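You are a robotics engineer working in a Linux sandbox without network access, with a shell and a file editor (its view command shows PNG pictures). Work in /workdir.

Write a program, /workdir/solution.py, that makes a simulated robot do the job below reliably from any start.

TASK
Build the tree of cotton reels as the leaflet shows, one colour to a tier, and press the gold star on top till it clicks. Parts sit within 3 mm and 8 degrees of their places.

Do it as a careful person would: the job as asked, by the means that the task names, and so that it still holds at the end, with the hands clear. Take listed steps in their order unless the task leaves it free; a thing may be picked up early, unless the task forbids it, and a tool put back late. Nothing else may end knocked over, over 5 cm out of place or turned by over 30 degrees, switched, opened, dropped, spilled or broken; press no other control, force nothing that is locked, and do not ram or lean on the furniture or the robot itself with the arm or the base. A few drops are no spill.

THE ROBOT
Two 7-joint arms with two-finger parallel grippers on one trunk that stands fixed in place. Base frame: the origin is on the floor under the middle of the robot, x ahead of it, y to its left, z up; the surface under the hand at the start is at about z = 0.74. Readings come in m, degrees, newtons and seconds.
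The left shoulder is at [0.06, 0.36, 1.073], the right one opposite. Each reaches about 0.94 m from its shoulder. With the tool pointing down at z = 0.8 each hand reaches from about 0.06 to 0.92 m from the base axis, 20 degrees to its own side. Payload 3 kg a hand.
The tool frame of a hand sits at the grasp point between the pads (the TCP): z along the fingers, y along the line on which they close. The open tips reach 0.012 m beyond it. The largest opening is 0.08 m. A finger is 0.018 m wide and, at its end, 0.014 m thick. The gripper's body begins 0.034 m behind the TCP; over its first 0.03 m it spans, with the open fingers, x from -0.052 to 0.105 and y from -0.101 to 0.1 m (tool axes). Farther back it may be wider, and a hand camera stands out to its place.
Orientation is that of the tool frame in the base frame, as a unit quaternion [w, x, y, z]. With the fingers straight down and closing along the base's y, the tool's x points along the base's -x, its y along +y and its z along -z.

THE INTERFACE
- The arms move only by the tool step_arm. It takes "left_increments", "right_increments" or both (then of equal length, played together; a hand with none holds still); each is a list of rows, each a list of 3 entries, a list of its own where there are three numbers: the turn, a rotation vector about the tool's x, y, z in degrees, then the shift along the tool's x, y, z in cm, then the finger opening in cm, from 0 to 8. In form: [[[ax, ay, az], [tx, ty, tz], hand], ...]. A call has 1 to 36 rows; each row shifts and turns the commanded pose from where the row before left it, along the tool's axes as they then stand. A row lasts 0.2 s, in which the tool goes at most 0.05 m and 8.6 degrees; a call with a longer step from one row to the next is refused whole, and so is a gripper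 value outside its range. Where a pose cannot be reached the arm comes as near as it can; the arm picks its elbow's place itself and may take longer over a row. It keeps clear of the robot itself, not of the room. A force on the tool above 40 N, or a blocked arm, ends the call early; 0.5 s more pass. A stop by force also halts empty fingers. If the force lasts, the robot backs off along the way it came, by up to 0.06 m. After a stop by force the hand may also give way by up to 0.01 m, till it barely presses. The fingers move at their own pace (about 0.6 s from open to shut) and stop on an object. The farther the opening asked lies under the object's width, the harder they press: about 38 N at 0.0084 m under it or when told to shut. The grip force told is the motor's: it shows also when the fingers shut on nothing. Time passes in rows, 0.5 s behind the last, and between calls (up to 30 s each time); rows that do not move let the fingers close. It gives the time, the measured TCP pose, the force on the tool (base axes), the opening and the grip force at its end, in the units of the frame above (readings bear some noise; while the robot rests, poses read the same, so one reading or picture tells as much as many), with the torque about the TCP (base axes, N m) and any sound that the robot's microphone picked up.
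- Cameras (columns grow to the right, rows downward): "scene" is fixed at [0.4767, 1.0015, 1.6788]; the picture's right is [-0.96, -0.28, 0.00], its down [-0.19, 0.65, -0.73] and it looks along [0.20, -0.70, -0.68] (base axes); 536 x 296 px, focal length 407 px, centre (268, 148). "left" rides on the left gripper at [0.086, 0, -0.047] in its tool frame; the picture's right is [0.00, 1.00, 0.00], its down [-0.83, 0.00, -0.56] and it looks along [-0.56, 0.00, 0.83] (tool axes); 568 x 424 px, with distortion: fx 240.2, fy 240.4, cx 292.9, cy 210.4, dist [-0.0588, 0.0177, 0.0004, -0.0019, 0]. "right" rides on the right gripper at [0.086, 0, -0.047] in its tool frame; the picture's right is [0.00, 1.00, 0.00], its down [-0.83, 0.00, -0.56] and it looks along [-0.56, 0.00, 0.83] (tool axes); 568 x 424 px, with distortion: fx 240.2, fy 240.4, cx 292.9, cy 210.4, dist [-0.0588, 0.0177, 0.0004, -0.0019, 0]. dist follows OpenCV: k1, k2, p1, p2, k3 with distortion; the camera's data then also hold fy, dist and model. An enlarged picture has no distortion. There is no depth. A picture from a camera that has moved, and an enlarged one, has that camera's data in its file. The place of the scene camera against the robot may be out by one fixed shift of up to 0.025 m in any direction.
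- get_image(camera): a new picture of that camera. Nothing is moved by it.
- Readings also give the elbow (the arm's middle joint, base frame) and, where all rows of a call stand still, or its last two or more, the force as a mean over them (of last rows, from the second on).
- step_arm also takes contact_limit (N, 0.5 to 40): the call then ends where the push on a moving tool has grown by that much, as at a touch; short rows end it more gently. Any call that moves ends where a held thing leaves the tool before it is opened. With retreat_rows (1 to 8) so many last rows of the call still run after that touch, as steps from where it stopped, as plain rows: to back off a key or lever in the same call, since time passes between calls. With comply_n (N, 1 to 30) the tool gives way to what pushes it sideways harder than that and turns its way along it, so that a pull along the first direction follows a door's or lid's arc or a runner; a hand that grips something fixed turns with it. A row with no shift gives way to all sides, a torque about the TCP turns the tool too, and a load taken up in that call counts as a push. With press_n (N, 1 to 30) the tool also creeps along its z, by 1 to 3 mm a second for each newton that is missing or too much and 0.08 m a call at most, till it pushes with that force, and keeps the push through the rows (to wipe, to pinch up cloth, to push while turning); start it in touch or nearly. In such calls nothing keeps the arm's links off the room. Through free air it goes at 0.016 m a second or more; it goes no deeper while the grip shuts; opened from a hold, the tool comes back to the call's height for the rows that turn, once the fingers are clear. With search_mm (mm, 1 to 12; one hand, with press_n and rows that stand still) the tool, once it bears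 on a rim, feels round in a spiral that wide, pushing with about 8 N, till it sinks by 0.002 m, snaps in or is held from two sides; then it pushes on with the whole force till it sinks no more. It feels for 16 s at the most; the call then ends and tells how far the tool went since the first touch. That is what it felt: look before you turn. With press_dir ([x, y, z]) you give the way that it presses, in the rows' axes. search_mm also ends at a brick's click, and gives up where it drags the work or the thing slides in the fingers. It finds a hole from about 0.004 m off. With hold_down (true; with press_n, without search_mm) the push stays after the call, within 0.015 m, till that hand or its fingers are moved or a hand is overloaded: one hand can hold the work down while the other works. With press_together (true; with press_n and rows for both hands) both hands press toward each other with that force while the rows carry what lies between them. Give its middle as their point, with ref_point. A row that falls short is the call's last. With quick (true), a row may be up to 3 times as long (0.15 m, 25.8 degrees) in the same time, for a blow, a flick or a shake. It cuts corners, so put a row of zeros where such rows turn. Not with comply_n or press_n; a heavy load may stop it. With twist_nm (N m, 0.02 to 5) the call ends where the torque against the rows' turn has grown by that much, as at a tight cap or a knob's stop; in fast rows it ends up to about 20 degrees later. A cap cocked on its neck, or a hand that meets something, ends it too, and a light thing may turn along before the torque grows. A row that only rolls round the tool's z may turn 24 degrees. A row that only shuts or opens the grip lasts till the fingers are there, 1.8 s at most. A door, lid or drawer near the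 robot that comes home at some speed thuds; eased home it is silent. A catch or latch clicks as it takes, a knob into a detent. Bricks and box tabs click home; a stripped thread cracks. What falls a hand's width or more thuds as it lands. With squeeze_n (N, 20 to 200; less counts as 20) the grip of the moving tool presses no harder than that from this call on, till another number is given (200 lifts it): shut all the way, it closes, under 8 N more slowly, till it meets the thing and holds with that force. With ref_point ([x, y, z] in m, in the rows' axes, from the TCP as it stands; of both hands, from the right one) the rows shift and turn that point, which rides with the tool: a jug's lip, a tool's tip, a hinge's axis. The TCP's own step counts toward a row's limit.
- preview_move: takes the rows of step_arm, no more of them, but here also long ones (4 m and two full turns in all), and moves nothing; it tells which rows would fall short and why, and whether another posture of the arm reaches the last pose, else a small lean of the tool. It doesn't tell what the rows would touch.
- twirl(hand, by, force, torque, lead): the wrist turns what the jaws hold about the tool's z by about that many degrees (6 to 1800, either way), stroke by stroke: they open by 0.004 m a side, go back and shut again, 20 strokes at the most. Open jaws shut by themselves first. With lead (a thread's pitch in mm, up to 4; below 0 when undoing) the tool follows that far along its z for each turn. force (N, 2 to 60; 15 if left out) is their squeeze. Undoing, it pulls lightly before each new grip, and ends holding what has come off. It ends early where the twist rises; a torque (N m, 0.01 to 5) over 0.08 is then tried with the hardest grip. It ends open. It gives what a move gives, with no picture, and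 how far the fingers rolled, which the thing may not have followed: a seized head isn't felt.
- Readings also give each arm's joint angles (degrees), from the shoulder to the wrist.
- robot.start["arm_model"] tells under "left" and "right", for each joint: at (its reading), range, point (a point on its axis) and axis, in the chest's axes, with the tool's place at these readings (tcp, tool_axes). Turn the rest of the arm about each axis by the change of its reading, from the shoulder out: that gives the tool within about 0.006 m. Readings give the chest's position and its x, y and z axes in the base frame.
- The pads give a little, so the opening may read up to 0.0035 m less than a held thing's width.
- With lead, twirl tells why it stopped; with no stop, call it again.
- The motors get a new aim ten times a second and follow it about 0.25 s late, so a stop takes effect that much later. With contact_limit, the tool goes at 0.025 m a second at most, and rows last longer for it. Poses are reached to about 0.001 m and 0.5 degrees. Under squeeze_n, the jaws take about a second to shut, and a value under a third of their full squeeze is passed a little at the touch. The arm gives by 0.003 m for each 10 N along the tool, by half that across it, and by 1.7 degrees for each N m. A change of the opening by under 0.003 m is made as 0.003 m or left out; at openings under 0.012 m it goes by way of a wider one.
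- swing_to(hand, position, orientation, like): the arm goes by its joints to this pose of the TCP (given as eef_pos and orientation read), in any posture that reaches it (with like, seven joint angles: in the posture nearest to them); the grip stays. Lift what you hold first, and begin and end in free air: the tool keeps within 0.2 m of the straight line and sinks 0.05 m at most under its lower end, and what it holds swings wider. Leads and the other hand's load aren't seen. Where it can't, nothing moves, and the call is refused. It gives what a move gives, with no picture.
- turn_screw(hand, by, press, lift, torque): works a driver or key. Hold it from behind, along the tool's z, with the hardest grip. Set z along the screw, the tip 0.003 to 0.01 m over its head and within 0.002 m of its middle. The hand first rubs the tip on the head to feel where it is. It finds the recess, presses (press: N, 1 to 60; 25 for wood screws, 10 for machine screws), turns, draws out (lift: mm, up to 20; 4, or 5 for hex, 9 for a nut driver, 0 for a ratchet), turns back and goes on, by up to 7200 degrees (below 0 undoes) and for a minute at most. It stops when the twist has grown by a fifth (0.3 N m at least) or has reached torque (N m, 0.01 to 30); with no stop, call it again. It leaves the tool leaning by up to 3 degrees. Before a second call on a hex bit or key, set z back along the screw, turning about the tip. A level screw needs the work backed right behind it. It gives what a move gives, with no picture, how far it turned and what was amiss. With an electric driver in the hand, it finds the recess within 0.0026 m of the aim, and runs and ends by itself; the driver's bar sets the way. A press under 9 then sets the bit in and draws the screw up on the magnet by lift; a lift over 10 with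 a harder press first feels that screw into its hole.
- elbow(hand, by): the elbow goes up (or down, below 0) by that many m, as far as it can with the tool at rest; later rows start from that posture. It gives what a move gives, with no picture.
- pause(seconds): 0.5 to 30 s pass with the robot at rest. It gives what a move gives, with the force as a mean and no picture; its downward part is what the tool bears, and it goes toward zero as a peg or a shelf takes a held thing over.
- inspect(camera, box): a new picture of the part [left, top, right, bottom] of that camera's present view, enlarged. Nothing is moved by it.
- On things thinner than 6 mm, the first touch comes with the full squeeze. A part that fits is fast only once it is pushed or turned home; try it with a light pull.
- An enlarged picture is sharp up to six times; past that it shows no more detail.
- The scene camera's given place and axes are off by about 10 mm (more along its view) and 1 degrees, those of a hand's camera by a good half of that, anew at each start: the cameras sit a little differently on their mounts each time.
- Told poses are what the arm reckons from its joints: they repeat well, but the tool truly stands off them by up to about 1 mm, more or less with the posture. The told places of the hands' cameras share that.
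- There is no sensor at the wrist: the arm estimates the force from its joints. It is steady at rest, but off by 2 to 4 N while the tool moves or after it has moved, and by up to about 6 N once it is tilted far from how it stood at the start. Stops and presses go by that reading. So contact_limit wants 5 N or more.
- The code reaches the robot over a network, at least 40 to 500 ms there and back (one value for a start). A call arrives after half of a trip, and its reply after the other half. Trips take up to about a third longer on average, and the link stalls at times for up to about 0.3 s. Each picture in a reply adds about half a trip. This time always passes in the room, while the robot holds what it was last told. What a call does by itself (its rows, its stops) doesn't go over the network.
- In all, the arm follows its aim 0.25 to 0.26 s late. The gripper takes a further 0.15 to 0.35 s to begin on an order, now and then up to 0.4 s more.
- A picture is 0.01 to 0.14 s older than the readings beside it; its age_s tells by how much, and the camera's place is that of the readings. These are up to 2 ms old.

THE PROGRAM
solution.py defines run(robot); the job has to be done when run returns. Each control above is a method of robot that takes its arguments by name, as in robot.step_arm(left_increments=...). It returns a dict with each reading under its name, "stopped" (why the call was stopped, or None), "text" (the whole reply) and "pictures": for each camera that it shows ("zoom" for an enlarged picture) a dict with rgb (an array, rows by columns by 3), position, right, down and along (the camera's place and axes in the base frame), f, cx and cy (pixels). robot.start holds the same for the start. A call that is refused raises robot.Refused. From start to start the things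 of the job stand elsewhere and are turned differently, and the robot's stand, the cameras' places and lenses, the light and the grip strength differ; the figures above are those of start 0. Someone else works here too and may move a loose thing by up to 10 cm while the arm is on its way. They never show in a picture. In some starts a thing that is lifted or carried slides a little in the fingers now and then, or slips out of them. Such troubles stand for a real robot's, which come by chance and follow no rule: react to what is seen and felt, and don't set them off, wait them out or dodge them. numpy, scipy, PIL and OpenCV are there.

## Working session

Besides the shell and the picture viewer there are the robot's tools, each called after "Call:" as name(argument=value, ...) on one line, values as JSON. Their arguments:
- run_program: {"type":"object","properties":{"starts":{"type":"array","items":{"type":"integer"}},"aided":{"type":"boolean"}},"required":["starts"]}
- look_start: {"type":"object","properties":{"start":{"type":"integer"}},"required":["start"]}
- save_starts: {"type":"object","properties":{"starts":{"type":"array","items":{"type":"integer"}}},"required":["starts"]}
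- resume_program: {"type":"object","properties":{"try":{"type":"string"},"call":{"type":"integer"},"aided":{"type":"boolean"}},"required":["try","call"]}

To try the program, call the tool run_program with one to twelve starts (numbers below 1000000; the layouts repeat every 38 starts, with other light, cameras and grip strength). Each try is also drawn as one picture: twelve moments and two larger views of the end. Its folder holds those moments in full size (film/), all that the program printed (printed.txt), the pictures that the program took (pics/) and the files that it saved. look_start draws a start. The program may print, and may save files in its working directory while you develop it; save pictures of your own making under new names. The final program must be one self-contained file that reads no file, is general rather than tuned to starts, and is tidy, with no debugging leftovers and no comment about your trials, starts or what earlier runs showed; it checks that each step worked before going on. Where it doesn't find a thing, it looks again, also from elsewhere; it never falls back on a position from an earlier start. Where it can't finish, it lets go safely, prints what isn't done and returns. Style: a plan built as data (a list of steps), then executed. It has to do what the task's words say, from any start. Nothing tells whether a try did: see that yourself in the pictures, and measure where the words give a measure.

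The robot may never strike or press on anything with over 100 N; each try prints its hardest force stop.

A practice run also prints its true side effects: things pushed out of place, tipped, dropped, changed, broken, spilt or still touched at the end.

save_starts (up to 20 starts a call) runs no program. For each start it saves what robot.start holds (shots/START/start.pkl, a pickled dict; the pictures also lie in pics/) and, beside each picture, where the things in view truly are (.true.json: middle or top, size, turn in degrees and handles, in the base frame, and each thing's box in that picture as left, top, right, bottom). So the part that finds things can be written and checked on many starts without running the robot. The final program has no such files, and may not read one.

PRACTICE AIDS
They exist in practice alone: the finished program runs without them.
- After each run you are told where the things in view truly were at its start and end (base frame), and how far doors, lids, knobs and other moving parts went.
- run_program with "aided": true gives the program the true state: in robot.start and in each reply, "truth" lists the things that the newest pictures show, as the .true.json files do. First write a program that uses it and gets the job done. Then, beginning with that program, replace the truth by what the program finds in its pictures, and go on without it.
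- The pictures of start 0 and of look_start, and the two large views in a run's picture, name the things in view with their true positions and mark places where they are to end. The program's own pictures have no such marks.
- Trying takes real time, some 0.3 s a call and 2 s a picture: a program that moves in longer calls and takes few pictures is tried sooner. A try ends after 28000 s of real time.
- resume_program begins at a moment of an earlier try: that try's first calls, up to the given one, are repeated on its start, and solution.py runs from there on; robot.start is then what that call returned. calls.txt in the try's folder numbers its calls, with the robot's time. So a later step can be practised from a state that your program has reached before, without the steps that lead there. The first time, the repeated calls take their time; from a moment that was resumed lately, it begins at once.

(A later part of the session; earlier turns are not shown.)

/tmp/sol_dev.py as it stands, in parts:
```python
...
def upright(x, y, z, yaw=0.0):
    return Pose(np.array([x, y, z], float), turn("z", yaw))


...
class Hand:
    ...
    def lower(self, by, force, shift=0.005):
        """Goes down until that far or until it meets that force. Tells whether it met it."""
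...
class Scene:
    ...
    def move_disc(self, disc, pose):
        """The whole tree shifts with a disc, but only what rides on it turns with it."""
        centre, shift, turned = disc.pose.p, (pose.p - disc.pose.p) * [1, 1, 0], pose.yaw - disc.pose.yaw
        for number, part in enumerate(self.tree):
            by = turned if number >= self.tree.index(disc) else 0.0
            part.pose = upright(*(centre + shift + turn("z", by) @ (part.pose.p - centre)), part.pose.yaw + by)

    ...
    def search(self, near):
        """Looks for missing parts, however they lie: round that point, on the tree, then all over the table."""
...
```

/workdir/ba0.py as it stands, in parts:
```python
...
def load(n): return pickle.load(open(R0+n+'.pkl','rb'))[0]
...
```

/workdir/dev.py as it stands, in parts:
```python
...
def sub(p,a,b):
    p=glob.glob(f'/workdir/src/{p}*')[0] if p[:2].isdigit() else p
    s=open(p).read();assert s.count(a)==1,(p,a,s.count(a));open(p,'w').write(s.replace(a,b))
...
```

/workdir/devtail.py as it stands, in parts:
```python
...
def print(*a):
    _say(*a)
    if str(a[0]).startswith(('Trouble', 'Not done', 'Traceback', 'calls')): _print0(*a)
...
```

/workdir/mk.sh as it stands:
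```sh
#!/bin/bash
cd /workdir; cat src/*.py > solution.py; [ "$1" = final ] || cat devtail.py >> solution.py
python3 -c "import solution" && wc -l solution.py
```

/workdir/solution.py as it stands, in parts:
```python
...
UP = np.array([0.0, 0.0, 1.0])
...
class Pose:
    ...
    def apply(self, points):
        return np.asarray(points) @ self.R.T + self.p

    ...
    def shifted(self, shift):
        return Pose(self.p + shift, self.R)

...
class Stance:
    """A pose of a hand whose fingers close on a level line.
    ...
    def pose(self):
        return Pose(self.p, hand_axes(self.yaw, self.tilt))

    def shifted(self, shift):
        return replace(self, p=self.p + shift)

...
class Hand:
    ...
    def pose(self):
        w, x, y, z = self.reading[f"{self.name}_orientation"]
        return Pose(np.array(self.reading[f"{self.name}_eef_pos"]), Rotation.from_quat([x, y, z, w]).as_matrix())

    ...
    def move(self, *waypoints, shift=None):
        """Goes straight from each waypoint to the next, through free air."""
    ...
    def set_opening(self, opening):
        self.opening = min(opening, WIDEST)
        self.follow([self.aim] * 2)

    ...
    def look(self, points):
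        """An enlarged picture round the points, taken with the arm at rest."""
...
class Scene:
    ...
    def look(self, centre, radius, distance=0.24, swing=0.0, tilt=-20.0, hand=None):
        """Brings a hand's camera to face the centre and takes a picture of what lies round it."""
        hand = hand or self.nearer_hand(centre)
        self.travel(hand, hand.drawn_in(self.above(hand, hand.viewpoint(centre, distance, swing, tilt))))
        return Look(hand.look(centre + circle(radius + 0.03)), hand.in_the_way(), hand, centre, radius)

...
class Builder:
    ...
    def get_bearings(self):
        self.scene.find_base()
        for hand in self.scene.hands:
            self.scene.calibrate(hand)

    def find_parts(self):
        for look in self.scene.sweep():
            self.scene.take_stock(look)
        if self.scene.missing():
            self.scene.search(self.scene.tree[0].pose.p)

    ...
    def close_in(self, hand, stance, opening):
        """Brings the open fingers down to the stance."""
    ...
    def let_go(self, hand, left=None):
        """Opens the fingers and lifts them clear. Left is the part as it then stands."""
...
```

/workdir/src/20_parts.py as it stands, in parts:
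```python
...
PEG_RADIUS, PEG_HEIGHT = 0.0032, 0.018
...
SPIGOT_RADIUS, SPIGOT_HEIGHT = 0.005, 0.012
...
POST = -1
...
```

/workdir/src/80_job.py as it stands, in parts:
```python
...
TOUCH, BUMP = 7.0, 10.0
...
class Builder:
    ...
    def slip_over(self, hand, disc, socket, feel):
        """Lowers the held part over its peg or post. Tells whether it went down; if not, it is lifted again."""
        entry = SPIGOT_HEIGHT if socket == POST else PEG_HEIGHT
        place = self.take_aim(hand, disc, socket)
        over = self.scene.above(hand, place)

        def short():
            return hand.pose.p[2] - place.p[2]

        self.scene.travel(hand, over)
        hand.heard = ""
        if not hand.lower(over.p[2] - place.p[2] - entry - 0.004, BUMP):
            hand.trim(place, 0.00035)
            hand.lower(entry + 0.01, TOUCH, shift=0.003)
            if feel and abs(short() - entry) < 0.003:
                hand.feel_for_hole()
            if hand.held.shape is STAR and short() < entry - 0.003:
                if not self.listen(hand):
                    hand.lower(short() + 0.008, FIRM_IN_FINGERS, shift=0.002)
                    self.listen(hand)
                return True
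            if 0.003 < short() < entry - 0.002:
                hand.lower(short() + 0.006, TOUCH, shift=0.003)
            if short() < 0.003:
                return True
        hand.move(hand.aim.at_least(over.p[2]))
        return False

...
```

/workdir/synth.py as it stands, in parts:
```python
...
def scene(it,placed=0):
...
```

```bash
cd /workdir && for s in 51 23 27 28 29 30 31 33; do echo "== $s"; f=runs/018_start$s/trace.txt; grep "choose_carry(star" $f | cut -c60-250; n=$(grep -n "take_aim(.*small tier.* -1)" $f | tail -1 | cut -d: -f1); tail -n +$n $f | grep "contact_limit\|look_at" | cut -c1-200; done
```

```text
== 51
= Carry(1.76 right <star [ 0.9272 -0.1489  0.7395] y-23.5 l0.0> St([ 0.911  -0.1675  0.7829] y21.5 t33.0) w0.011 o0.037 -> Goal([ 0.8689 -0.1631  0.7395] y-23.5 l0.0 DRAG))  [0.8s]
= Carry(13.00 right <star [ 0.8875 -0.1676  0.7394] y-71.1 l0.0> St([ 0.8875 -0.1676  0.7806] y18.9 t28.0) w0.011 o0.029 -> Goal([ 0.79   -0.04    0.7395] y0.5 l0.0))  [0.9s]
= Carry(3.44 right <star [ 0.7916 -0.0391  0.7393] y0.2 l0.0> St([ 0.7916 -0.0391  0.7806] y90.2 t8.0) w0.011 o0.029 -> Goal([0.63   0.     0.7395] y0.5 l0.0))  [0.7s]
= Carry(0.43 left <star [ 0.6302 -0.0003  0.7395] y-0.2 l0.0> St([ 0.6302 -0.0003  0.7847] y-0.2 t0.0) w0.057 o0.075 -> Goal([0.7443 0.1231 0.9125] y0.5 l0.0))  [0.7s]
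   #677 t1327.1 l rows 3 {'contact_limit': 10.0} -> [0.7448, 0.1227, 0.974] F[0.0, 0.3, -0.9] w0.0575 q[13, 37, 8, 79, -5, 64, 22] 
   #678 t1329.9 l rows 8 {'contact_limit': 7.0} -> [0.745, 0.1223, 0.9583] F[0.1, -0.6, 1.3] w0.0575 q[13, 38, 8, 80, -6, 62, 22] ["stopped in row 8 (left hand): the force on the tool changed by as mu
   #679 t1331.7 l rows 5 {'contact_limit': 6.0} -> [0.7452, 0.1222, 0.9583] F[-0.1, -0.5, 0.9] w0.0575 q[13, 38, 8, 80, -6, 62, 22] ["stopped in row 4 (left hand): the force on the tool changed by as 
 look_at(left <star [0.7445 0.1226 0.9129] y0.5 l0.0>) = Fit([0.7439 0.1226 0.9132] y0.7 l0.0 s0.87)  [0.2s]
   #687 t1349.1 l rows 29 {'contact_limit': 36.0} -> [0.7466, 0.122, 0.9689] F[-2.4, 0.9, 30.6] w0.0235 q[14, 38, 8, 80, -6, 62, 23] ['heard: snap']
== 23
 = Carry(-1.40 right <star [ 0.904  -0.1744  0.7404] y-3.7 l0.0> St([ 0.8934 -0.1737  0.7878] y-3.7 t33.0) w0.057 o0.080 -> Goal([ 0.8454 -0.1873  0.7404] y-3.7 l0.0 DRAG))  [1.2s]
 = Carry(2.97 right <star [ 0.8471 -0.1877  0.7403] y-4.9 l0.0> St([ 0.8471 -0.1877  0.7855] y-4.9 t22.0) w0.057 o0.075 -> Goal([0.7431 0.122  0.9134] y-0.1 l0.0))  [0.6s]
   #654 t1111.3 r rows 3 {'contact_limit': 10.0} -> [0.7429, 0.1221, 0.9741] F[0.2, -1.9, 0.9] w0.0573 q[51, 55, -24, 58, 7, 52, 36] 
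   #659 t1118.2 r rows 8 {'contact_limit': 7.0} -> [0.7423, 0.1229, 0.9584] F[-0.6, -2.7, -1.1] w0.0573 q[51, 56, -24, 58, 7, 51, 37] ['heard: snap', "stopped in row 8 (right hand): the force on the t
 look_at(right <star [0.7429 0.1232 0.9136] y0.1 l0.0>) = Fit([0.7422 0.1231 0.9139] y0.1 l0.0 s0.91)  [0.2s]
== 27
 = Carry(3.33 right <star [ 0.8242 -0.164   0.7397] y19.7 l0.0> St([ 0.8242 -0.164   0.785 ] y19.7 t8.0) w0.057 o0.075 -> Goal([ 0.72   -0.11    0.7398] y-0.1 l0.0))  [1.2s]
 = Carry(1.69 left <star [ 0.7198 -0.1109  0.7398] y-0.1 l0.0> St([ 0.7198 -0.1109  0.7851] y-0.1 t15.0) w0.057 o0.075 -> Goal([0.7424 0.1219 0.9128] y-0.1 l0.0))  [0.6s]
   #728 t1211.6 l rows 3 {'contact_limit': 10.0} -> [0.7418, 0.1225, 0.975] F[-0.1, 1.6, 1.5] w0.0573 q[14, 29, 7, 96, -12, 41, 27] 
   #733 t1217.9 l rows 8 {'contact_limit': 7.0} -> [0.7428, 0.122, 0.9583] F[1.5, -0.6, 1.4] w0.0573 q[14, 31, 6, 96, -12, 39, 28] ['heard: snap', "stopped in row 8 (left hand): the force on the tool 
 look_at(left <star [0.7427 0.1221 0.9128] y-0.2 l0.0>) = Fit([0.7425 0.1221 0.9128] y-0.2 l0.1 s0.90)  [0.2s]
== 28
 = Carry(4.30 right <star [ 0.8403 -0.1764  0.7397] y25.8 l0.1> St([ 0.8402 -0.1764  0.7849] y25.8 t8.0) w0.057 o0.075 -> Goal([ 0.76   -0.1     0.7398] y-0.2 l0.0))  [1.2s]
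 = Carry(2.57 right <star [ 0.761  -0.1004  0.7397] y0.1 l0.0> St([ 0.761  -0.1004  0.785 ] y0.1 t22.0) w0.057 o0.075 -> Goal([0.7446 0.1213 0.9128] y-0.2 l0.0))  [0.6s]
   #716 t1106.8 r rows 3 {'contact_limit': 10.0} -> [0.7464, 0.1219, 0.9739] F[-1.4, -0.1, -0.1] w0.0575 q[41, 54, -7, 56, -10, 54, 44] 
   #719 t1110.9 r rows 8 {'contact_limit': 7.0} -> [0.7452, 0.1209, 0.9593] F[-0.5, 0.6, 2.1] w0.0575 q[41, 54, -7, 57, -10, 52, 44] ["stopped in row 8 (right hand): the force on the tool changed by a
   #720 t1112.4 r rows 5 {'contact_limit': 6.0} -> [0.7451, 0.1208, 0.9582] F[-0.7, 0.8, -1.4] w0.0575 q[41, 54, -7, 57, -10, 52, 44] ['heard: snap', "stopped in row 5 (right hand): the force on the t
 look_at(right <star [0.7451 0.1215 0.9132] y-0.4 l0.0>) = Fit([0.7446 0.1214 0.9131] y-0.6 l0.0 s0.95)  [0.2s]
== 29
= Carry(2.71 right <star [ 0.8631 -0.1936  0.74  ] y2.5 l0.0> St([ 0.8631 -0.1936  0.7852] y2.5 t22.0) w0.057 o0.075 -> Goal([0.7425 0.1223 0.9132] y0.1 l0.0))  [0.7s]
   #622 t1045.9 r rows 3 {'contact_limit': 10.0} -> [0.743, 0.1218, 0.9749] F[-1.0, 0.1, -2.8] w0.0572 q[50, 54, -21, 58, 4, 52, 38] 
   #627 t1052.5 r rows 8 {'contact_limit': 7.0} -> [0.7433, 0.1226, 0.9588] F[-0.9, 1.3, 0.8] w0.0572 q[49, 55, -21, 58, 4, 50, 38] ['heard: snap', "stopped in row 8 (right hand): the force on the too
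 look_at(right <star [0.7435 0.1222 0.9135] y-0.1 l0.0>) = Fit([0.7426 0.122  0.9138] y-0.1 l0.1 s0.90)  [0.2s]
== 30
= Carry(6.02 right <star [ 0.8605 -0.1587  0.7388] y-27.2 l0.1> St([ 0.8604 -0.1587  0.7841] y-27.2 t15.0) w0.057 o0.075 -> Goal([ 0.8    -0.08    0.7392] y0.2 l0.0))  [1.1s]
= Carry(2.72 right <star [ 0.7997 -0.0788  0.7388] y-0.2 l0.1> St([ 0.7996 -0.0788  0.784 ] y-0.2 t15.0) w0.057 o0.075 -> Goal([0.7443 0.1207 0.9122] y0.2 l0.0))  [0.7s]
   #678 t1027.4 r rows 3 {'contact_limit': 10.0} -> [0.7465, 0.1202, 0.9733] F[-1.9, -0.6, 1.6] w0.0575 q[31, 60, 14, 43, -23, 66, 44] 
   #681 t1031.8 r rows 8 {'contact_limit': 7.0} -> [0.7463, 0.1188, 0.9558] F[-1.5, -0.2, 0.5] w0.0575 q[30, 60, 14, 46, -23, 64, 44] ['heard: snap', "stopped in row 8 (right hand): the force on the t
 look_at(right <star [0.7456 0.1201 0.9122] y0.1 l0.0>) = Fit([0.7447 0.1204 0.9118] y0.3 l0.0 s0.89)  [0.2s]
== 31
= Carry(2.37 right <star [ 0.8657 -0.1918  0.7401] y0.0 l0.0> St([ 0.8657 -0.1919  0.7854] y0.0 t22.0) w0.057 o0.075 -> Goal([0.7423 0.1223 0.9131] y0.6 l0.0))  [0.7s]
   #648 t969.2 r rows 3 {'contact_limit': 10.0} -> [0.7432, 0.1217, 0.973] F[0.4, -0.7, -0.4] w0.0574 q[32, 53, 8, 58, -24, 53, 46] 
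   #653 t974.9 r rows 8 {'contact_limit': 7.0} -> [0.7422, 0.1221, 0.959] F[1.1, -0.3, 1.2] w0.0574 q[32, 53, 8, 59, -24, 52, 46] ["stopped in row 8 (right hand): the force on the tool changed by as m
   #654 t976.5 r rows 5 {'contact_limit': 6.0} -> [0.7419, 0.1221, 0.9588] F[0.2, -0.1, 1.8] w0.0574 q[32, 53, 8, 59, -24, 52, 46] ["stopped in row 5 (right hand): the force on the tool changed by as 
 look_at(right <star [0.742  0.1218 0.9147] y0.9 l0.0>) = Fit([0.7412 0.122  0.9146] y2.2 l0.1 s0.76)  [0.2s]
   #663 t998.0 l rows 30 {'contact_limit': 36.0} -> [0.7446, 0.1215, 0.9689] F[-3.4, 2.3, 32.3] w0.0238 q[14, 37, 8, 80, -5, 62, 24] ['heard: snap']
== 33
 = Carry(-1.02 right <star [ 0.9198 -0.1699  0.741 ] y16.2 l0.0> St([ 0.9096 -0.1728  0.7884] y16.2 t33.0) w0.057 o0.080 -> Goal([ 0.8612 -0.1829  0.741 ] y16.2 l0.0 DRAG))  [1.1s]
 = Carry(3.66 right <star [ 0.8627 -0.1812  0.7409] y16.1 l0.0> St([ 0.8627 -0.1812  0.7861] y16.1 t15.0) w0.057 o0.075 -> Goal([ 0.74   -0.13    0.7409] y-0.6 l0.0))  [1.1s]
 = Carry(2.59 right <star [ 0.7418 -0.1299  0.7408] y-0.3 l0.0> St([ 0.7418 -0.1299  0.786 ] y-0.3 t22.0) w0.057 o0.075 -> Goal([0.7439 0.1217 0.9139] y-0.6 l0.0))  [0.6s]
   #672 t1091.1 r rows 3 {'contact_limit': 10.0} -> [0.7427, 0.1209, 0.9745] F[-0.9, -2.4, -0.4] w0.0572 q[38, 54, 0, 54, -14, 57, 45] 
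   #673 t1093.7 r rows 8 {'contact_limit': 7.0} -> [0.743, 0.1206, 0.9588] F[-0.1, -2.4, 0.6] w0.0574 q[38, 56, -1, 54, -14, 56, 45] ['heard: snap', "stopped in row 8 (right hand): the force on the to
 look_at(right <star [0.7429 0.1226 0.9149] y-0.5 l0.0>) = Fit([0.7423 0.1228 0.9147] y-1.6 l0.1 s0.79)  [0.2s]
```

```bash
cd /workdir && sed -i '$ d' devtail.py && ./mk.sh && for s in 29 31 28; do echo "== $s"; grep "follow_disc(<base\|^Done" runs/018_start$s/trace.txt | sed -E 's/.*Fit\(\[([0-9.]+) +([0-9.]+) .*\] y(\S+) .*/\1 \2 \3/; s/Done: (put |see that |line )?(the )?/|/' | cut -c1-22 | tr '\n' ' '; echo; done; f=runs/018_start29/trace.txt; n=$(grep -n "take_aim" $f | sed -n 2p | cut -d: -f1); sed -n "$n,$((n+14))p" $f | cut -c1-170
```

```text
1918 solution.py
== 29
|find the base |find the parts 0.7473 0.1204 -0.1 |green reel 1 on the b 0.7466 0.1205 0.2 0.746 0.1212 0.2 |green reel 2 on the b 0.7453 0.1211 1.0 |green reel 3 on the b 0.7444 0.121 0.5 |green reel 4 on the b 0.7441 0.1209 0.7 |green reel 5 on the b 0.7443 0.1212 0.7 |green reel 6 on the b 0.7437 0.121 0.4 |green reel 7 on the b 0.7434 0.1218 0.1 0.7434 0.1218 0.1 |base has all its reel 0.7446 0.1228 0.1 0.7445 0.1229 0.1 |large tier on the pos 0.7439 0.1217 0.1 |large tier up with th |red reel 1 on the lar |red reel 2 on the lar |red reel 3 on the lar |red reel 4 on the lar |red reel 5 on the lar 0.7436 0.122 0.1 |large tier has all it 0.7437 0.122 0.1 |small tier on the pos 0.7436 0.1219 0.0 |small tier up with th |white reel 1 on the s |white reel 2 on the s |white reel 3 on the s 0.7432 0.1219 -0.0 |small tier has all it 0.7435 0.1218 0.1 |star on the post of t |press the star till i |take the hands clear 
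== 31
|find the base |find the parts 0.7473 0.1196 0.2 |green reel 1 on the b 0.746 0.1197 0.5 |green reel 2 on the b 0.745 0.121 0.6 |green reel 3 on the b 0.7455 0.1204 0.5 |green reel 4 on the b 0.7447 0.1208 0.8 |green reel 5 on the b 0.744 0.1218 1.0 |green reel 6 on the b 0.7432 0.1217 0.6 |green reel 7 on the b 0.7434 0.1219 0.5 0.7434 0.1219 0.5 |base has all its reel 0.7424 0.1218 0.5 |large tier on the pos 0.7439 0.1221 0.7 |large tier up with th |red reel 1 on the lar |red reel 2 on the lar |red reel 3 on the lar |red reel 4 on the lar |red reel 5 on the lar 0.7433 0.1225 0.6 |large tier has all it 0.7434 0.1223 0.7 |small tier on the pos 0.7437 0.1225 0.6 |small tier up with th |white reel 1 on the s |white reel 2 on the s |white reel 3 on the s 0.7433 0.1224 0.7 |small tier has all it 0.7435 0.1224 0.6 |star on the post of t |press the star till i |take the hands clear 
== 28
|find the base |find the parts 0.7468 0.1206 -0.4 |green reel 1 on the b 0.7472 0.1206 -0.2 |green reel 2 on the b 0.7468 0.1209 -0.2 |green reel 3 on the b 0.7457 0.1208 -0.3 |green reel 4 on the b 0.7454 0.1208 -0.1 |green reel 5 on the b 0.7457 0.1211 0.1 0.7457 0.1211 0.1 0.7465 0.1209 -0.0 |green reel 6 on the b 0.7454 0.1211 0.0 0.7454 0.1211 0.0 0.746 0.1203 -0.1 |green reel 7 on the b 0.7456 0.1213 -0.2 0.7456 0.1214 -0.2 |base has all its reel 0.7458 0.1214 -0.2 |large tier on the pos 0.7455 0.1212 -0.2 |large tier up with th |red reel 1 on the lar |red reel 2 on the lar |red reel 3 on the lar |red reel 4 on the lar |red reel 5 on the lar 0.7457 0.1211 -0.2 |large tier has all it 0.7457 0.121 -0.2 |small tier on the pos 0.7458 0.1212 -0.2 |small tier up with th |white reel 1 on the s |white reel 2 on the s |white reel 3 on the s 0.7457 0.121 -0.2 |small tier has all it 0.7457 0.121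 -0.2 |star on the post of t |press the star till i |take the hands clear 
 take_aim(left <base [0.7466 0.1205 0.7402] y0.2 l0.0> 3) = St([0.8139 0.0888 0.7955] y-45.0 t7.9)  [0.5s]
   #90 t161.0 l rows 3  -> [0.8129, 0.0887, 0.8507] F[0.3, -0.3, 1.1] w0.0320 q[7, 61, 20, 60, -17, 54, -19] 
   #91 t163.2 l rows 7 {'contact_limit': 10.0} -> [0.8132, 0.0891, 0.8175] F[1.0, 1.0, 2.3] w0.0317 q[8, 64, 20, 59, -18, 52, -19] 
   #92 t164.2 l rows 1  -> [0.8138, 0.0889, 0.8171] F[-0.4, 0.5, 1.1] w0.0317 q[8, 65, 20, 59, -18, 52, -19] 
   #93 t166.0 l rows 10 {'contact_limit': 7.0} -> [0.8141, 0.0888, 0.8119] F[2.0, -1.7, 0.9] w0.0317 q[8, 65, 19, 59, -18, 51, -19] ["stopped in row 5 (left hand): the fo
   #94 t167.3 l rows 2  -> [0.8136, 0.0883, 0.8505] F[1.1, -0.2, 1.0] w0.0317 q[8, 61, 20, 60, -17, 54, -19] 
 sight() = St([0.8139 0.0888 0.8505] y-45.0 t7.9)  [0.0s]
   #95 t168.8 l rows 3  -> [0.8136, 0.0883, 0.8506] F[0.6, 0.0, 0.7] w0.0317 q[8, 61, 20, 60, -17, 54, -19] 
   #97 t0.0 inspect {'camera': 'left', 'box': [230, 200, 355, 394]}
 check_grip(left) = None scores [0.96, 0.97] held <green reel [0.0032 0.0002 0.0331] y-162.8 l172.1> [0.2s]
   #99 t0.0 inspect {'camera': 'left', 'box': [0, 0, 502, 231]}
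 follow_disc(<base [0.746  0.1212 0.7402] y0.2 l0.0>) = True Fit([0.746  0.1212 0.7401] y0.2 l0.0 s0.96) [0.1s]
 take_aim(left <base [0.746  0.1212 0.7402] y0.2 l0.0> 3) = St([0.8135 0.0894 0.7954] y-45.0 t7.9)  [0.5s]
   #100 t174.1 l rows 3  -> [0.8129, 0.0895, 0.8507] F[0.5, -1.8, 1.0] w0.0317 q[7, 61, 20, 60, -17, 54, -19] 
   #101 t176.3 l rows 7 {'contact_limit': 10.0} -> [0.813, 0.0894, 0.8176] F[1.8, 0.5, 3.5] w0.0317 q[8, 64, 19, 59, -17, 52, -19] 
```

```bash
cd /workdir && ./mk.sh final && cat >> solution.py <<'E'


def run(robot):
    b = Builder(robot); sc = b.scene
    b.get_bearings(); b.find_parts()
    base, hand = sc.tree[0], sc.hands[0]
    b.close_in(hand, Stance(base.pose.apply(0.058 * UP), -15.0, 0.0), 0.04)
    hand.set_opening(0.0)
    hand.move(replace(hand.aim.shifted(np.array([0.025, 0, 0])), yaw=5.0), shift=0.003)
    b.let_go(hand)
    sc.look(base.pose.p, 0.1, 0.24, hand=sc.hands[1])
E
```

```text
1820 solution.py
```

Call:
run_program(starts=[29])

```text
start 29: the program ran to its end; ended at 123 s after 62 calls; force stops 0; side effects: none; picture: runs/019_start29/film.png
truly, at the start (base frame, m): tree base middle [0.747, 0.12, 0.779], turned -90.0 degrees; green cotton reel middle [0.594, 0.4, 0.762], turned -44.0 degrees; green cotton reel middle [0.609, 0.325, 0.762], turned -10.0 degrees; green cotton reel middle [0.611, 0.25, 0.762], turned 31.0 degrees; green cotton reel middle [0.672, 0.392, 0.762], turned 68.0 degrees; green cotton reel middle [0.732, 0.329, 0.762], turned 110.0 degrees; green cotton reel middle [0.706, 0.257, 0.762], turned 133.0 degrees; green cotton reel middle [0.746, 0.406, 0.762], turned 177.0 degrees; large round tier middle [0.868, 0.301, 0.772], turned -93.0 degrees; red cotton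 reel middle [0.741, -0.031, 0.762], turned -91.0 degrees; red cotton reel middle [0.614, -0.097, 0.762], turned -67.0 degrees; red cotton reel middle [0.611, 0.028, 0.762], turned -36.0 degrees; red cotton reel middle [0.588, -0.159, 0.762], turned -19.0 degrees; red cotton reel middle [0.677, -0.098, 0.762], turned 41.0 degrees; small round tier middle [0.889, -0.042, 0.772], turned -80.0 degrees; white cotton reel middle [0.771, -0.095, 0.762], turned 129.0 degrees
truly, at the end (base frame, m): tree base middle [0.771, 0.119, 0.779], turned -77.0 degrees; green cotton reel middle [0.594, 0.4, 0.762], turned -44.0 degrees; green cotton reel middle [0.609, 0.325, 0.762], turned -10.0 degrees; green cotton reel middle [0.611, 0.25, 0.762], turned 31.0 degrees; green cotton reel middle [0.672, 0.392, 0.762], turned 68.0 degrees; green cotton reel middle [0.732, 0.329, 0.762], turned 110.0 degrees; green cotton reel middle [0.706, 0.257, 0.762], turned 133.0 degrees; green cotton reel middle [0.746, 0.406, 0.762], turned 177.0 degrees; large round tier middle [0.868, 0.301, 0.772], turned -93.0 degrees; red cotton reel middle [0.741, -0.031, 0.762], turned -91.0 degrees; red cotton reel middle [0.614, -0.097, 0.762], turned -67.0 degrees; red cotton reel middle [0.611, 0.028, 0.762], turned -36.0 degrees; red cotton reel middle [0.588, -0.159, 0.762], turned -19.0 degrees; red cotton reel middle [0.677, -0.098, 0.762], turned 41.0 degrees; small round tier middle [0.889, -0.042, 0.772], turned -80.0 degrees; white cotton reel middle [0.771, -0.095, 0.762], turned 129.0 degrees
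```

```bash
cd /workdir && ./mk.sh && ls runs/019_start29/film
```

```text
1918 solution.py
00_0s.png
01_12s.png
02_24s.png
03_34s.png
04_45s.png
05_60s.png
06_66s.png
07_77s.png
08_88s.png
09_100s.png
10_116s.png
11_123s.png
```

View /workdir/runs/019_start29/film.png

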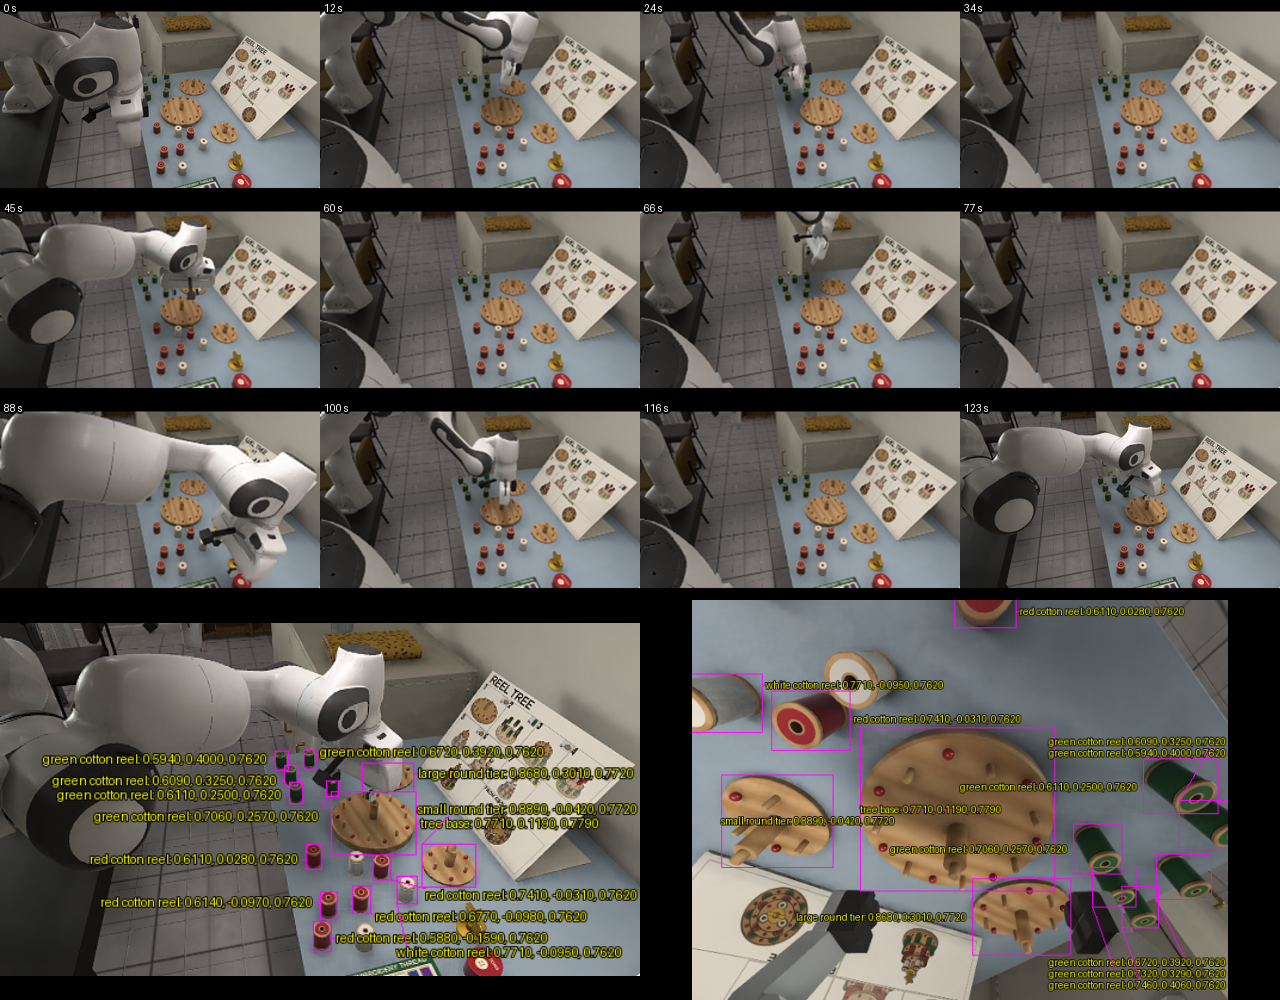

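```bash
cd /workdir && cat > t23.py <<'E'
import re,glob,numpy as np
from dev import *
def vec(s): return np.array([float(x) for x in re.findall(r'-?\d+\.?\d*(?:e-?\d+)?',s)])
rows=[];miss=0;n=0
for f in sorted(glob.glob('runs/01[78]_*/trace.txt')):
    L=open(f).read().split('\n');R=[]
    for i,l in enumerate(L):
        m=re.match(r' take_aim\((\w+) <base (\[.*?\]).*> (\d)\) = St\((\[.*?\]) y(\S+) t(\S+)\)',l)
        if not m: continue
        place=vec(m[4]);yaw=np.radians(float(m[5]));A=np.array([[np.cos(yaw),np.sin(yaw)],[-np.sin(yaw),np.cos(yaw)]])
        P=[];seen=None;k7=None
        for x in L[i+1:i+16]:
            if x.startswith((' sight','Trouble')): break
            q=re.search(r'-> (\[.*?\]) F(\[.*?\])',x)
            if q:
                if "limit': 7" in x and k7 is None: k7=len(P)
                P.append(vec(q[1]))
            q=re.match(r' look_at\(\w+ <green reel (\[.*?\]).* = Fit\((\[.*?\])',x)
            if q: seen=vec(q[2])-vec(q[1]);break
        n+=1
        if seen is None: miss+=1;continue
        R.append(np.r_[A@(P[k7-1]-place)[:2],A@(P[k7]-place)[:2],A@(P[-2]-place)[:2],A@(P[-1]-place)[:2],A@seen[:2],float(m[6])/1000]*1000)
    R=np.array(R);rows+=list(R);print(f[5:17],R.mean(0).round(1))
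print(n,miss,np.mean(rows,0).round(2),np.std(rows,0).round(2))
E
python3 t23.py; f=runs/018_start31/trace.txt; n=$(grep -n "take_aim" $f | sed -n 4p | cut -d: -f1); sed -n "$((n-9)),$((n+12))p" $f | cut -c1-170
```

```text
017_start14/ [ 0.1 -0.   0.5  0.   0.1  0.  -0.2  0.2  0.   0.2  1. ]
017_start15/ [-0.  -0.3  0.5 -0.3  0.2 -0.3 -0.1 -0.1 -0.1 -0.3  1.2]
017_start16/ [ 0.1  0.   0.4 -0.   0.4  0.   0.   0.  -0.  -0.   1.1]
017_start17/ [-0.  -0.2  0.5 -0.2  0.4 -0.2  0.1 -0.2  0.3 -0.2  1.1]
017_start18/ [ 0.   0.1  0.4 -0.  -0.2 -0.1  0.  -0.1 -0.4 -0.1  1. ]
017_start19/ [-0.1 -0.2  0.3 -0.  -0.1  0.  -0.2 -0.1 -0.4 -0.   0.9]
017_start21/ [-0.3 -0.   0.2 -0.2 -0.1 -0.2 -0.3  0.1 -0.1 -0.1  1. ]
017_start23/ [-0.1 -0.2  0.3 -0.2  0.1 -0.2 -0.2 -0.1 -0.2 -0.1  1.1]
017_start24/ [-0.3 -0.2 -0.  -0.2 -0.2 -0.3 -0.5 -0.1 -0.5 -0.   1. ]
017_start25/ [-0.1  0.1  0.3  0.2  0.   0.2 -0.3  0.2 -0.3 -0.   1.2]
017_start26/ [-0.1 -0.2  0.4 -0.1  0.1 -0.1 -0.3 -0.1 -0.3 -0.1  1. ]
017_start51/ [-0.  -0.1  0.5 -0.2  0.2 -0.2 -0.1 -0.  -0.1 -0.2  1.1]
018_start23/ [-0.   0.   0.5  0.  -0.1  0.1 -0.   0.2 -0.4  0.2  0.9]
018_start27/ [-0.1 -0.1  0.2  0.2 -0.   0.1 -0.4  0.3 -0.2  0.3  1.1]
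018_start28/ [ 0.2 -0.   0.8  0.   0.3  0.2  0.   0.1  0.1  0.   1.1]
018_start29/ [ 0.1  0.1  0.  -0.  -0.3 -0.2 -0.3 -0.2 -0.2  0.1  0.9]
018_start30/ [0.1 0.  0.5 0.2 0.3 0.1 0.1 0.1 0.1 0.2 1.1]
018_start31/ [-0.2 -0.1  0.1  0.1 -0.   0.  -0.2  0.  -0.4 -0.   1. ]
018_start33/ [ 0.  -0.3  0.3  0.1  0.  -0.  -0.1  0.  -0.3  0.1  0.9]
018_start51/ [ 0.   0.   0.6 -0.1  0.1 -0.2 -0.1  0.  -0.1 -0.   1. ]
146 6 [-0.04 -0.09  0.36 -0.04  0.06 -0.05 -0.16  0.01 -0.17 -0.01  1.03] [0.35 0.36 0.5  0.36 0.45 0.36 0.45 0.4  0.47 0.36 2.8 ]
   #148 t0.0 inspect {'camera': 'left', 'box': [205, 222, 375, 397]}
 look_at(left <green reel [0.6164 0.3334 0.7395] y0.4 l0.1>) = Fit([0.6166 0.3337 0.7396] y0.0 l0.0 s0.96)  [0.1s]
 pick() = None <green reel [ 0.0003 -0.0003  0.0334] y164.1 l179.7> [0.3s]
 sight() = St([0.7617 0.1955 0.8506] y-15.0 t-0.2)  [0.1s]
   #149 t229.2 l rows 18  -> [0.7609, 0.1955, 0.8502] F[0.4, -0.8, 0.7] w0.0316 q[13, 45, 1, 84, -1, 51, -1] 
   #151 t0.0 inspect {'camera': 'left', 'box': [227, 202, 355, 397]}
 check_grip(left) = None scores [0.94, 0.94] held <green reel [ 0.0002 -0.0003  0.0332] y164.1 l179.7> [0.2s]
   #153 t0.0 inspect {'camera': 'left', 'box': [0, 7, 340, 316]}
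 follow_disc(<base [0.7455 0.1204 0.7401] y0.5 l0.0>) = True Fit([0.7455 0.1204 0.7396] y0.5 l0.1 s0.93) [0.1s]
 take_aim(left <base [0.7455 0.1204 0.7401] y0.5 l0.0> 5) = St([0.7621 0.1948 0.7953] y-15.0 t-0.1)  [0.5s]
   #154 t233.6 l rows 3  -> [0.7618, 0.1952, 0.8505] F[0.0, -0.9, 0.6] w0.0316 q[13, 46, 1, 84, -1, 51, -1] 
   #155 t235.7 l rows 7 {'contact_limit': 10.0} -> [0.7619, 0.1955, 0.818] F[0.6, 0.5, -0.2] w0.0316 q[13, 49, 1, 83, -1, 48, -1] 
   #156 t236.5 l rows 1  -> [0.7618, 0.1955, 0.818] F[0.7, 0.4, -0.3] w0.0316 q[13, 49, 1, 83, -1, 48, -1] 
   #157 t237.3 l rows 1  -> [0.7621, 0.1941, 0.8177] F[1.0, 0.7, 0.6] w0.0316 q[13, 49, 1, 83, -1, 48, -1] 
   #158 t238.2 l rows 1  -> [0.7622, 0.1942, 0.8178] F[1.0, 0.8, 0.7] w0.0316 q[13, 49, 1, 83, -1, 48, -1] 
   #159 t239.1 l rows 1  -> [0.7615, 0.1947, 0.8178] F[0.7, 1.2, 0.4] w0.0316 q[13, 49, 1, 83, -1, 48, -1] 
   #160 t241.8 l rows 10 {'contact_limit': 7.0} -> [0.7619, 0.195, 0.7948] F[0.3, -0.9, 3.0] w0.0316 q[13, 51, 1, 82, -1, 47, -1] ["stopped in row 10 (left hand): the for
   #161 t242.7 l rows 1  -> [0.7619, 0.195, 0.7948] F[0.2, -0.8, 3.2] w0.0316 q[13, 51, 1, 82, -1, 47, -1] 
   #162 t244.1 l rows 2  -> [0.7618, 0.1947, 0.7949] F[0.6, -0.9, 2.2] w0.0417 q[13, 51, 1, 82, -1, 47, -1] 
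   #163 t245.2 l rows 2  -> [0.7614, 0.1947, 0.8358] F[1.1, -0.4, 0.7] w0.0417 q[12, 47, 1, 83, -1, 50, -1] 
   #165 t0.0 inspect {'camera': 'left', 'box': [227, 178, 359, 306]}
 look_at(left <green reel [0.7618 0.1946 0.7621] y1.1 l0.0>) = Fit([0.7608 0.1944 0.7616] y-1.6 l0.1 s0.90)  [0.1s]
```

```bash
cd /workdir && python3 - <<'E'
from dev import *
sub('80','''        """Lowers the held part over its peg or post. Tells whether it went down; if not, it is lifted again."""
        entry = SPIGOT_HEIGHT if socket == POST else PEG_HEIGHT
''','''        """Lowers the held part over its peg or post. Tells whether it went down; if not, it is lifted again.

        A reel is left a hair above the deck, as a push on it would shift the light base.
        """
        entry, beyond = (SPIGOT_HEIGHT, 0.006) if socket == POST else (PEG_HEIGHT, -0.001)
''')
sub('80','''            hand.lower(entry + 0.01, TOUCH, shift=0.003)
''','''            hand.lower(short() + beyond, TOUCH, shift=0.003)
''')
sub('80','''                hand.lower(short() + 0.006, TOUCH, shift=0.003)
''','''                hand.lower(short() + beyond, TOUCH, shift=0.003)
''')
E
cp devtail.py devtail_plain.py; cat >> devtail.py <<'E'
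_co0 = Builder.carry_out
def _co(b, step):
    k = int(1e4 * np.sum(np.abs(b.scene.hands[0].robot.start['left_eef_pos']))) % 3
    if step.text == ['put green reel 4 on the base', 'put red reel 3 on the large tier', 'put white reel 2 on the small tier'][k]:
        base = b.scene.tree[0]; print('Trouble (dev): belief shifted at', step.text)
        b.scene.move_disc(base, upright(*(base.pose.p + [0.055, -0.02, 0]), base.pose.yaw + 14))
    return _co0(b, step)
Builder.carry_out = _co
E
./mk.sh; python3 - <<'E'
import pickle,numpy as np
print({s:int(1e4*np.sum(np.abs(pickle.load(open(f'/workdir/shots/{s}/start.pkl','rb'))['left_eef_pos'])))%3 for s in (34,35,36,37,0,1,2,3)})
E
```

```text
1929 solution.py
{34: 1, 35: 1, 36: 1, 37: 1, 0: 2, 1: 2, 2: 1, 3: 2}
```

```bash
cd /workdir && sed -i "s/k = int(1e4 \* np.sum(np.abs(b.scene.hands\[0\].robot.start\['left_eef_pos'\]))) % 3/k = int(1e4 * np.sum(np.abs(b.scene.hands[0].robot.start['right_eef_pos']))) % 3/" devtail.py && ./mk.sh; python3 - <<'E'
import pickle,numpy as np
print({s:int(1e4*np.sum(np.abs(pickle.load(open(f'/workdir/shots/{s}/start.pkl','rb'))['right_eef_pos'])))%3 for s in (34,35,36,37,0,1,2,3)})
E
```

```text
1929 solution.py
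{34: 0, 35: 1, 36: 0, 37: 1, 0: 0, 1: 2, 2: 2, 3: 2}
```

Call:
run_program(starts=[34,35,36,37])

```text
start 34: the program ran to its end; ended at 1181 s after 703 calls; force stops 0; side effects: none; picture: runs/020_start34/film.png
truly, at the start (base frame, m): tree base middle [0.747, 0.12, 0.779], turned -90.0 degrees; green cotton reel middle [0.619, 0.393, 0.762], turned -46.0 degrees; green cotton reel middle [0.614, 0.326, 0.762], turned -20.0 degrees; green cotton reel middle [0.602, 0.264, 0.762], turned 2.0 degrees; green cotton reel middle [0.686, 0.393, 0.762], turned 57.0 degrees; green cotton reel middle [0.693, 0.328, 0.762], turned 72.0 degrees; green cotton reel middle [0.605, 0.175, 0.762], turned 151.0 degrees; green cotton reel middle [0.745, 0.398, 0.762], turned 169.0 degrees; large round tier middle [0.849, 0.315, 0.772], turned -70.0 degrees; red cotton reel middle [0.622, -0.15, 0.762], turned -80.0 degrees; red cotton reel middle [0.588, -0.087, 0.762], turned -90.0 degrees; red cotton reel middle [0.61, -0.032, 0.762], turned -42.0 degrees; red cotton reel middle [0.677, -0.189, 0.762], turned -17.0 degrees; red cotton reel middle [0.75, -0.024, 0.762], turned 8.0 degrees; small round tier middle [0.865, -0.035, 0.772], turned -70.0 degrees; white cotton reel middle [0.72, -0.099, 0.762], turned 96.0 degrees
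truly, at the end (base frame, m): tree base middle [0.745, 0.121, 0.779], turned -90.0 degrees; green cotton reel middle [0.668, 0.121, 0.784], turned -121.0 degrees; green cotton reel middle [0.697, 0.181, 0.784], turned 9.0 degrees; green cotton reel middle [0.762, 0.047, 0.784], turned -26.0 degrees; green cotton reel middle [0.697, 0.062, 0.784], turned 7.0 degrees; green cotton reel middle [0.813, 0.089, 0.784], turned -14.0 degrees; green cotton reel middle [0.812, 0.155, 0.784], turned 152.0 degrees; green cotton reel middle [0.761, 0.195, 0.784], turned 155.0 degrees; large round tier middle [0.744, 0.121, 0.839], turned -89.0 degrees; red cotton reel middle [0.728, 0.067, 0.837], turned -20.0 degrees; red cotton reel middle [0.726, 0.174, 0.837], turned -91.0 degrees; red cotton reel middle [0.79, 0.09, 0.837], turned -11.0 degrees; red cotton reel middle [0.688, 0.12, 0.837], turned -30.0 degrees; red cotton reel middle [0.789, 0.155, 0.837], turned 36.0 degrees; small round tier middle [0.744, 0.121, 0.891], turned -89.0 degrees; white cotton reel middle [0.762, 0.153, 0.889], turned 36.0 degrees
Trouble (dev): belief shifted at put green reel 4 on the base
Trouble: the green reel is no longer where it was
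Trouble: the small tier has slipped out of the fingers
calls 703 cpu 63.20452788

start 35: the program ran to its end; ended at 1142 s after 756 calls; force stops 0; side effects: none; picture: runs/020_start35/film.png
truly, at the start (base frame, m): tree base middle [0.747, 0.12, 0.779], turned -90.0 degrees; green cotton reel middle [0.617, 0.409, 0.762], turned -75.0 degrees; green cotton reel middle [0.596, 0.334, 0.762], turned -2.0 degrees; green cotton reel middle [0.614, 0.231, 0.762], turned -5.0 degrees; green cotton reel middle [0.692, 0.392, 0.762], turned 92.0 degrees; green cotton reel middle [0.688, 0.328, 0.762], turned 101.0 degrees; green cotton reel middle [0.725, 0.265, 0.762], turned 136.0 degrees; green cotton reel middle [0.741, 0.389, 0.762], turned 175.0 degrees; large round tier middle [0.854, 0.332, 0.772], turned -78.0 degrees; red cotton reel middle [0.623, -0.194, 0.762], turned -141.0 degrees; red cotton reel middle [0.609, -0.13, 0.762], turned -71.0 degrees; red cotton reel middle [0.601, 0.051, 0.762], turned -70.0 degrees; red cotton reel middle [0.678, -0.163, 0.762], turned -1.0 degrees; red cotton reel middle [0.679, -0.088, 0.762], turned 24.0 degrees; small round tier middle [0.865, -0.035, 0.772], turned -70.0 degrees; white cotton reel middle [0.757, -0.07, 0.762], turned 101.0 degrees
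truly, at the end (base frame, m): tree base middle [0.775, 0.18, 0.779], turned -89.0 degrees; green cotton reel middle [0.726, 0.239, 0.784], turned -103.0 degrees; green cotton reel middle [0.79, 0.255, 0.784], turned -31.0 degrees; green cotton reel middle [0.844, 0.149, 0.784], turned -20.0 degrees; green cotton reel middle [0.699, 0.179, 0.784], turned 18.0 degrees; green cotton reel middle [0.793, 0.107, 0.784], turned 42.0 degrees; green cotton reel middle [0.842, 0.215, 0.784], turned 138.0 degrees; green cotton reel middle [0.728, 0.12, 0.784], turned 162.0 degrees; large round tier middle [0.775, 0.18, 0.839], turned -89.0 degrees; red cotton reel middle [0.719, 0.179, 0.837], turned -95.0 degrees; red cotton reel middle [0.757, 0.233, 0.837], turned -57.0 degrees; red cotton reel middle [0.819, 0.214, 0.837], turned -100.0 degrees; red cotton reel middle [0.758, 0.127, 0.837], turned 43.0 degrees; red cotton reel middle [0.82, 0.148, 0.837], turned -114.0 degrees; small round tier middle [0.775, 0.18, 0.891], turned -87.0 degrees; white cotton reel middle [0.794, 0.15, 0.889], turned 104.0 degrees
Trouble: the red reel is no longer where it was
Trouble (dev): belief shifted at put red reel 3 on the large tier
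calls 756 cpu 66.918204871

start 36: the program ran to its end; ended at 930 s after 662 calls; force stops 0; side effects: none; picture: runs/020_start36/film.png
truly, at the start (base frame, m): tree base middle [0.747, 0.12, 0.779], turned -90.0 degrees; green cotton reel middle [0.615, 0.41, 0.762], turned -61.0 degrees; green cotton reel middle [0.603, 0.346, 0.762], turned -21.0 degrees; green cotton reel middle [0.595, 0.199, 0.762], turned -4.0 degrees; green cotton reel middle [0.679, 0.395, 0.762], turned 69.0 degrees; green cotton reel middle [0.604, 0.288, 0.762], turned 120.0 degrees; green cotton reel middle [0.705, 0.284, 0.762], turned 113.0 degrees; green cotton reel middle [0.736, 0.413, 0.762], turned 155.0 degrees; large round tier middle [0.859, 0.324, 0.772], turned -72.0 degrees; red cotton reel middle [0.614, -0.176, 0.762], turned -109.0 degrees; red cotton reel middle [0.612, -0.106, 0.762], turned -80.0 degrees; red cotton reel middle [0.614, -0.032, 0.762], turned -26.0 degrees; red cotton reel middle [0.689, -0.201, 0.762], turned -4.0 degrees; red cotton reel middle [0.679, -0.124, 0.762], turned 6.0 degrees; small round tier middle [0.865, -0.035, 0.772], turned -70.0 degrees; white cotton reel middle [0.75, -0.043, 0.762], turned 127.0 degrees
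truly, at the end (base frame, m): tree base middle [0.746, 0.121, 0.779], turned -90.0 degrees; green cotton reel middle [0.67, 0.122, 0.784], turned -106.0 degrees; green cotton reel middle [0.699, 0.181, 0.784], turned -67.0 degrees; green cotton reel middle [0.815, 0.088, 0.784], turned -5.0 degrees; green cotton reel middle [0.699, 0.062, 0.784], turned 54.0 degrees; green cotton reel middle [0.763, 0.047, 0.784], turned 148.0 degrees; green cotton reel middle [0.815, 0.154, 0.784], turned 113.0 degrees; green cotton reel middle [0.763, 0.195, 0.784], turned 141.0 degrees; large round tier middle [0.746, 0.121, 0.839], turned -90.0 degrees; red cotton reel middle [0.729, 0.068, 0.837], turned -33.0 degrees; red cotton reel middle [0.729, 0.174, 0.837], turned -64.0 degrees; red cotton reel middle [0.791, 0.154, 0.837], turned -26.0 degrees; red cotton reel middle [0.69, 0.121, 0.837], turned -51.0 degrees; red cotton reel middle [0.791, 0.089, 0.837], turned 7.0 degrees; small round tier middle [0.746, 0.121, 0.891], turned -89.0 degrees; white cotton reel middle [0.764, 0.091, 0.889], turned 127.0 degrees
Trouble (dev): belief shifted at put green reel 4 on the base
calls 662 cpu 61.64399987

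start 37: the program ran to its end; ended at 1015 s after 718 calls; force stops 0; side effects: none; picture: runs/020_start37/film.png
truly, at the start (base frame, m): tree base middle [0.747, 0.12, 0.779], turned -90.0 degrees; green cotton reel middle [0.606, 0.405, 0.762], turned -64.0 degrees; green cotton reel middle [0.596, 0.332, 0.762], turned -28.0 degrees; green cotton reel middle [0.618, 0.269, 0.762], turned 11.0 degrees; green cotton reel middle [0.676, 0.406, 0.762], turned 68.0 degrees; green cotton reel middle [0.691, 0.341, 0.762], turned 128.0 degrees; green cotton reel middle [0.726, 0.274, 0.762], turned 112.0 degrees; green cotton reel middle [0.745, 0.398, 0.762], turned 169.0 degrees; large round tier middle [0.849, 0.321, 0.772], turned -80.0 degrees; red cotton reel middle [0.591, -0.16, 0.762], turned -125.0 degrees; red cotton reel middle [0.626, -0.087, 0.762], turned -88.0 degrees; red cotton reel middle [0.594, 0.039, 0.762], turned -52.0 degrees; red cotton reel middle [0.677, -0.193, 0.762], turned -5.0 degrees; red cotton reel middle [0.606, -0.023, 0.762], turned 51.0 degrees; small round tier middle [0.887, -0.038, 0.772], turned -82.0 degrees; white cotton reel middle [0.702, -0.096, 0.762], turned 81.0 degrees
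truly, at the end (base frame, m): tree base middle [0.773, 0.172, 0.779], turned -88.0 degrees; green cotton reel middle [0.697, 0.169, 0.784], turned -136.0 degrees; green cotton reel middle [0.724, 0.229, 0.784], turned 5.0 degrees; green cotton reel middle [0.842, 0.14, 0.784], turned -4.0 degrees; green cotton reel middle [0.727, 0.111, 0.784], turned 53.0 degrees; green cotton reel middle [0.792, 0.098, 0.784], turned 55.0 degrees; green cotton reel middle [0.841, 0.206, 0.784], turned 112.0 degrees; green cotton reel middle [0.788, 0.246, 0.784], turned 154.0 degrees; large round tier middle [0.773, 0.172, 0.839], turned -89.0 degrees; red cotton reel middle [0.717, 0.171, 0.837], turned -84.0 degrees; red cotton reel middle [0.755, 0.225, 0.837], turned -75.0 degrees; red cotton reel middle [0.818, 0.206, 0.837], turned 38.0 degrees; red cotton reel middle [0.757, 0.118, 0.837], turned -6.0 degrees; red cotton reel middle [0.819, 0.14, 0.837], turned 80.0 degrees; small round tier middle [0.773, 0.171, 0.891], turned -89.0 degrees; white cotton reel middle [0.79, 0.203, 0.889], turned 156.0 degrees
Trouble (dev): belief shifted at put red reel 3 on the large tier
Trouble: the red reel cannot be put there as it sits in the fingers
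calls 718 cpu 67.449687464
```

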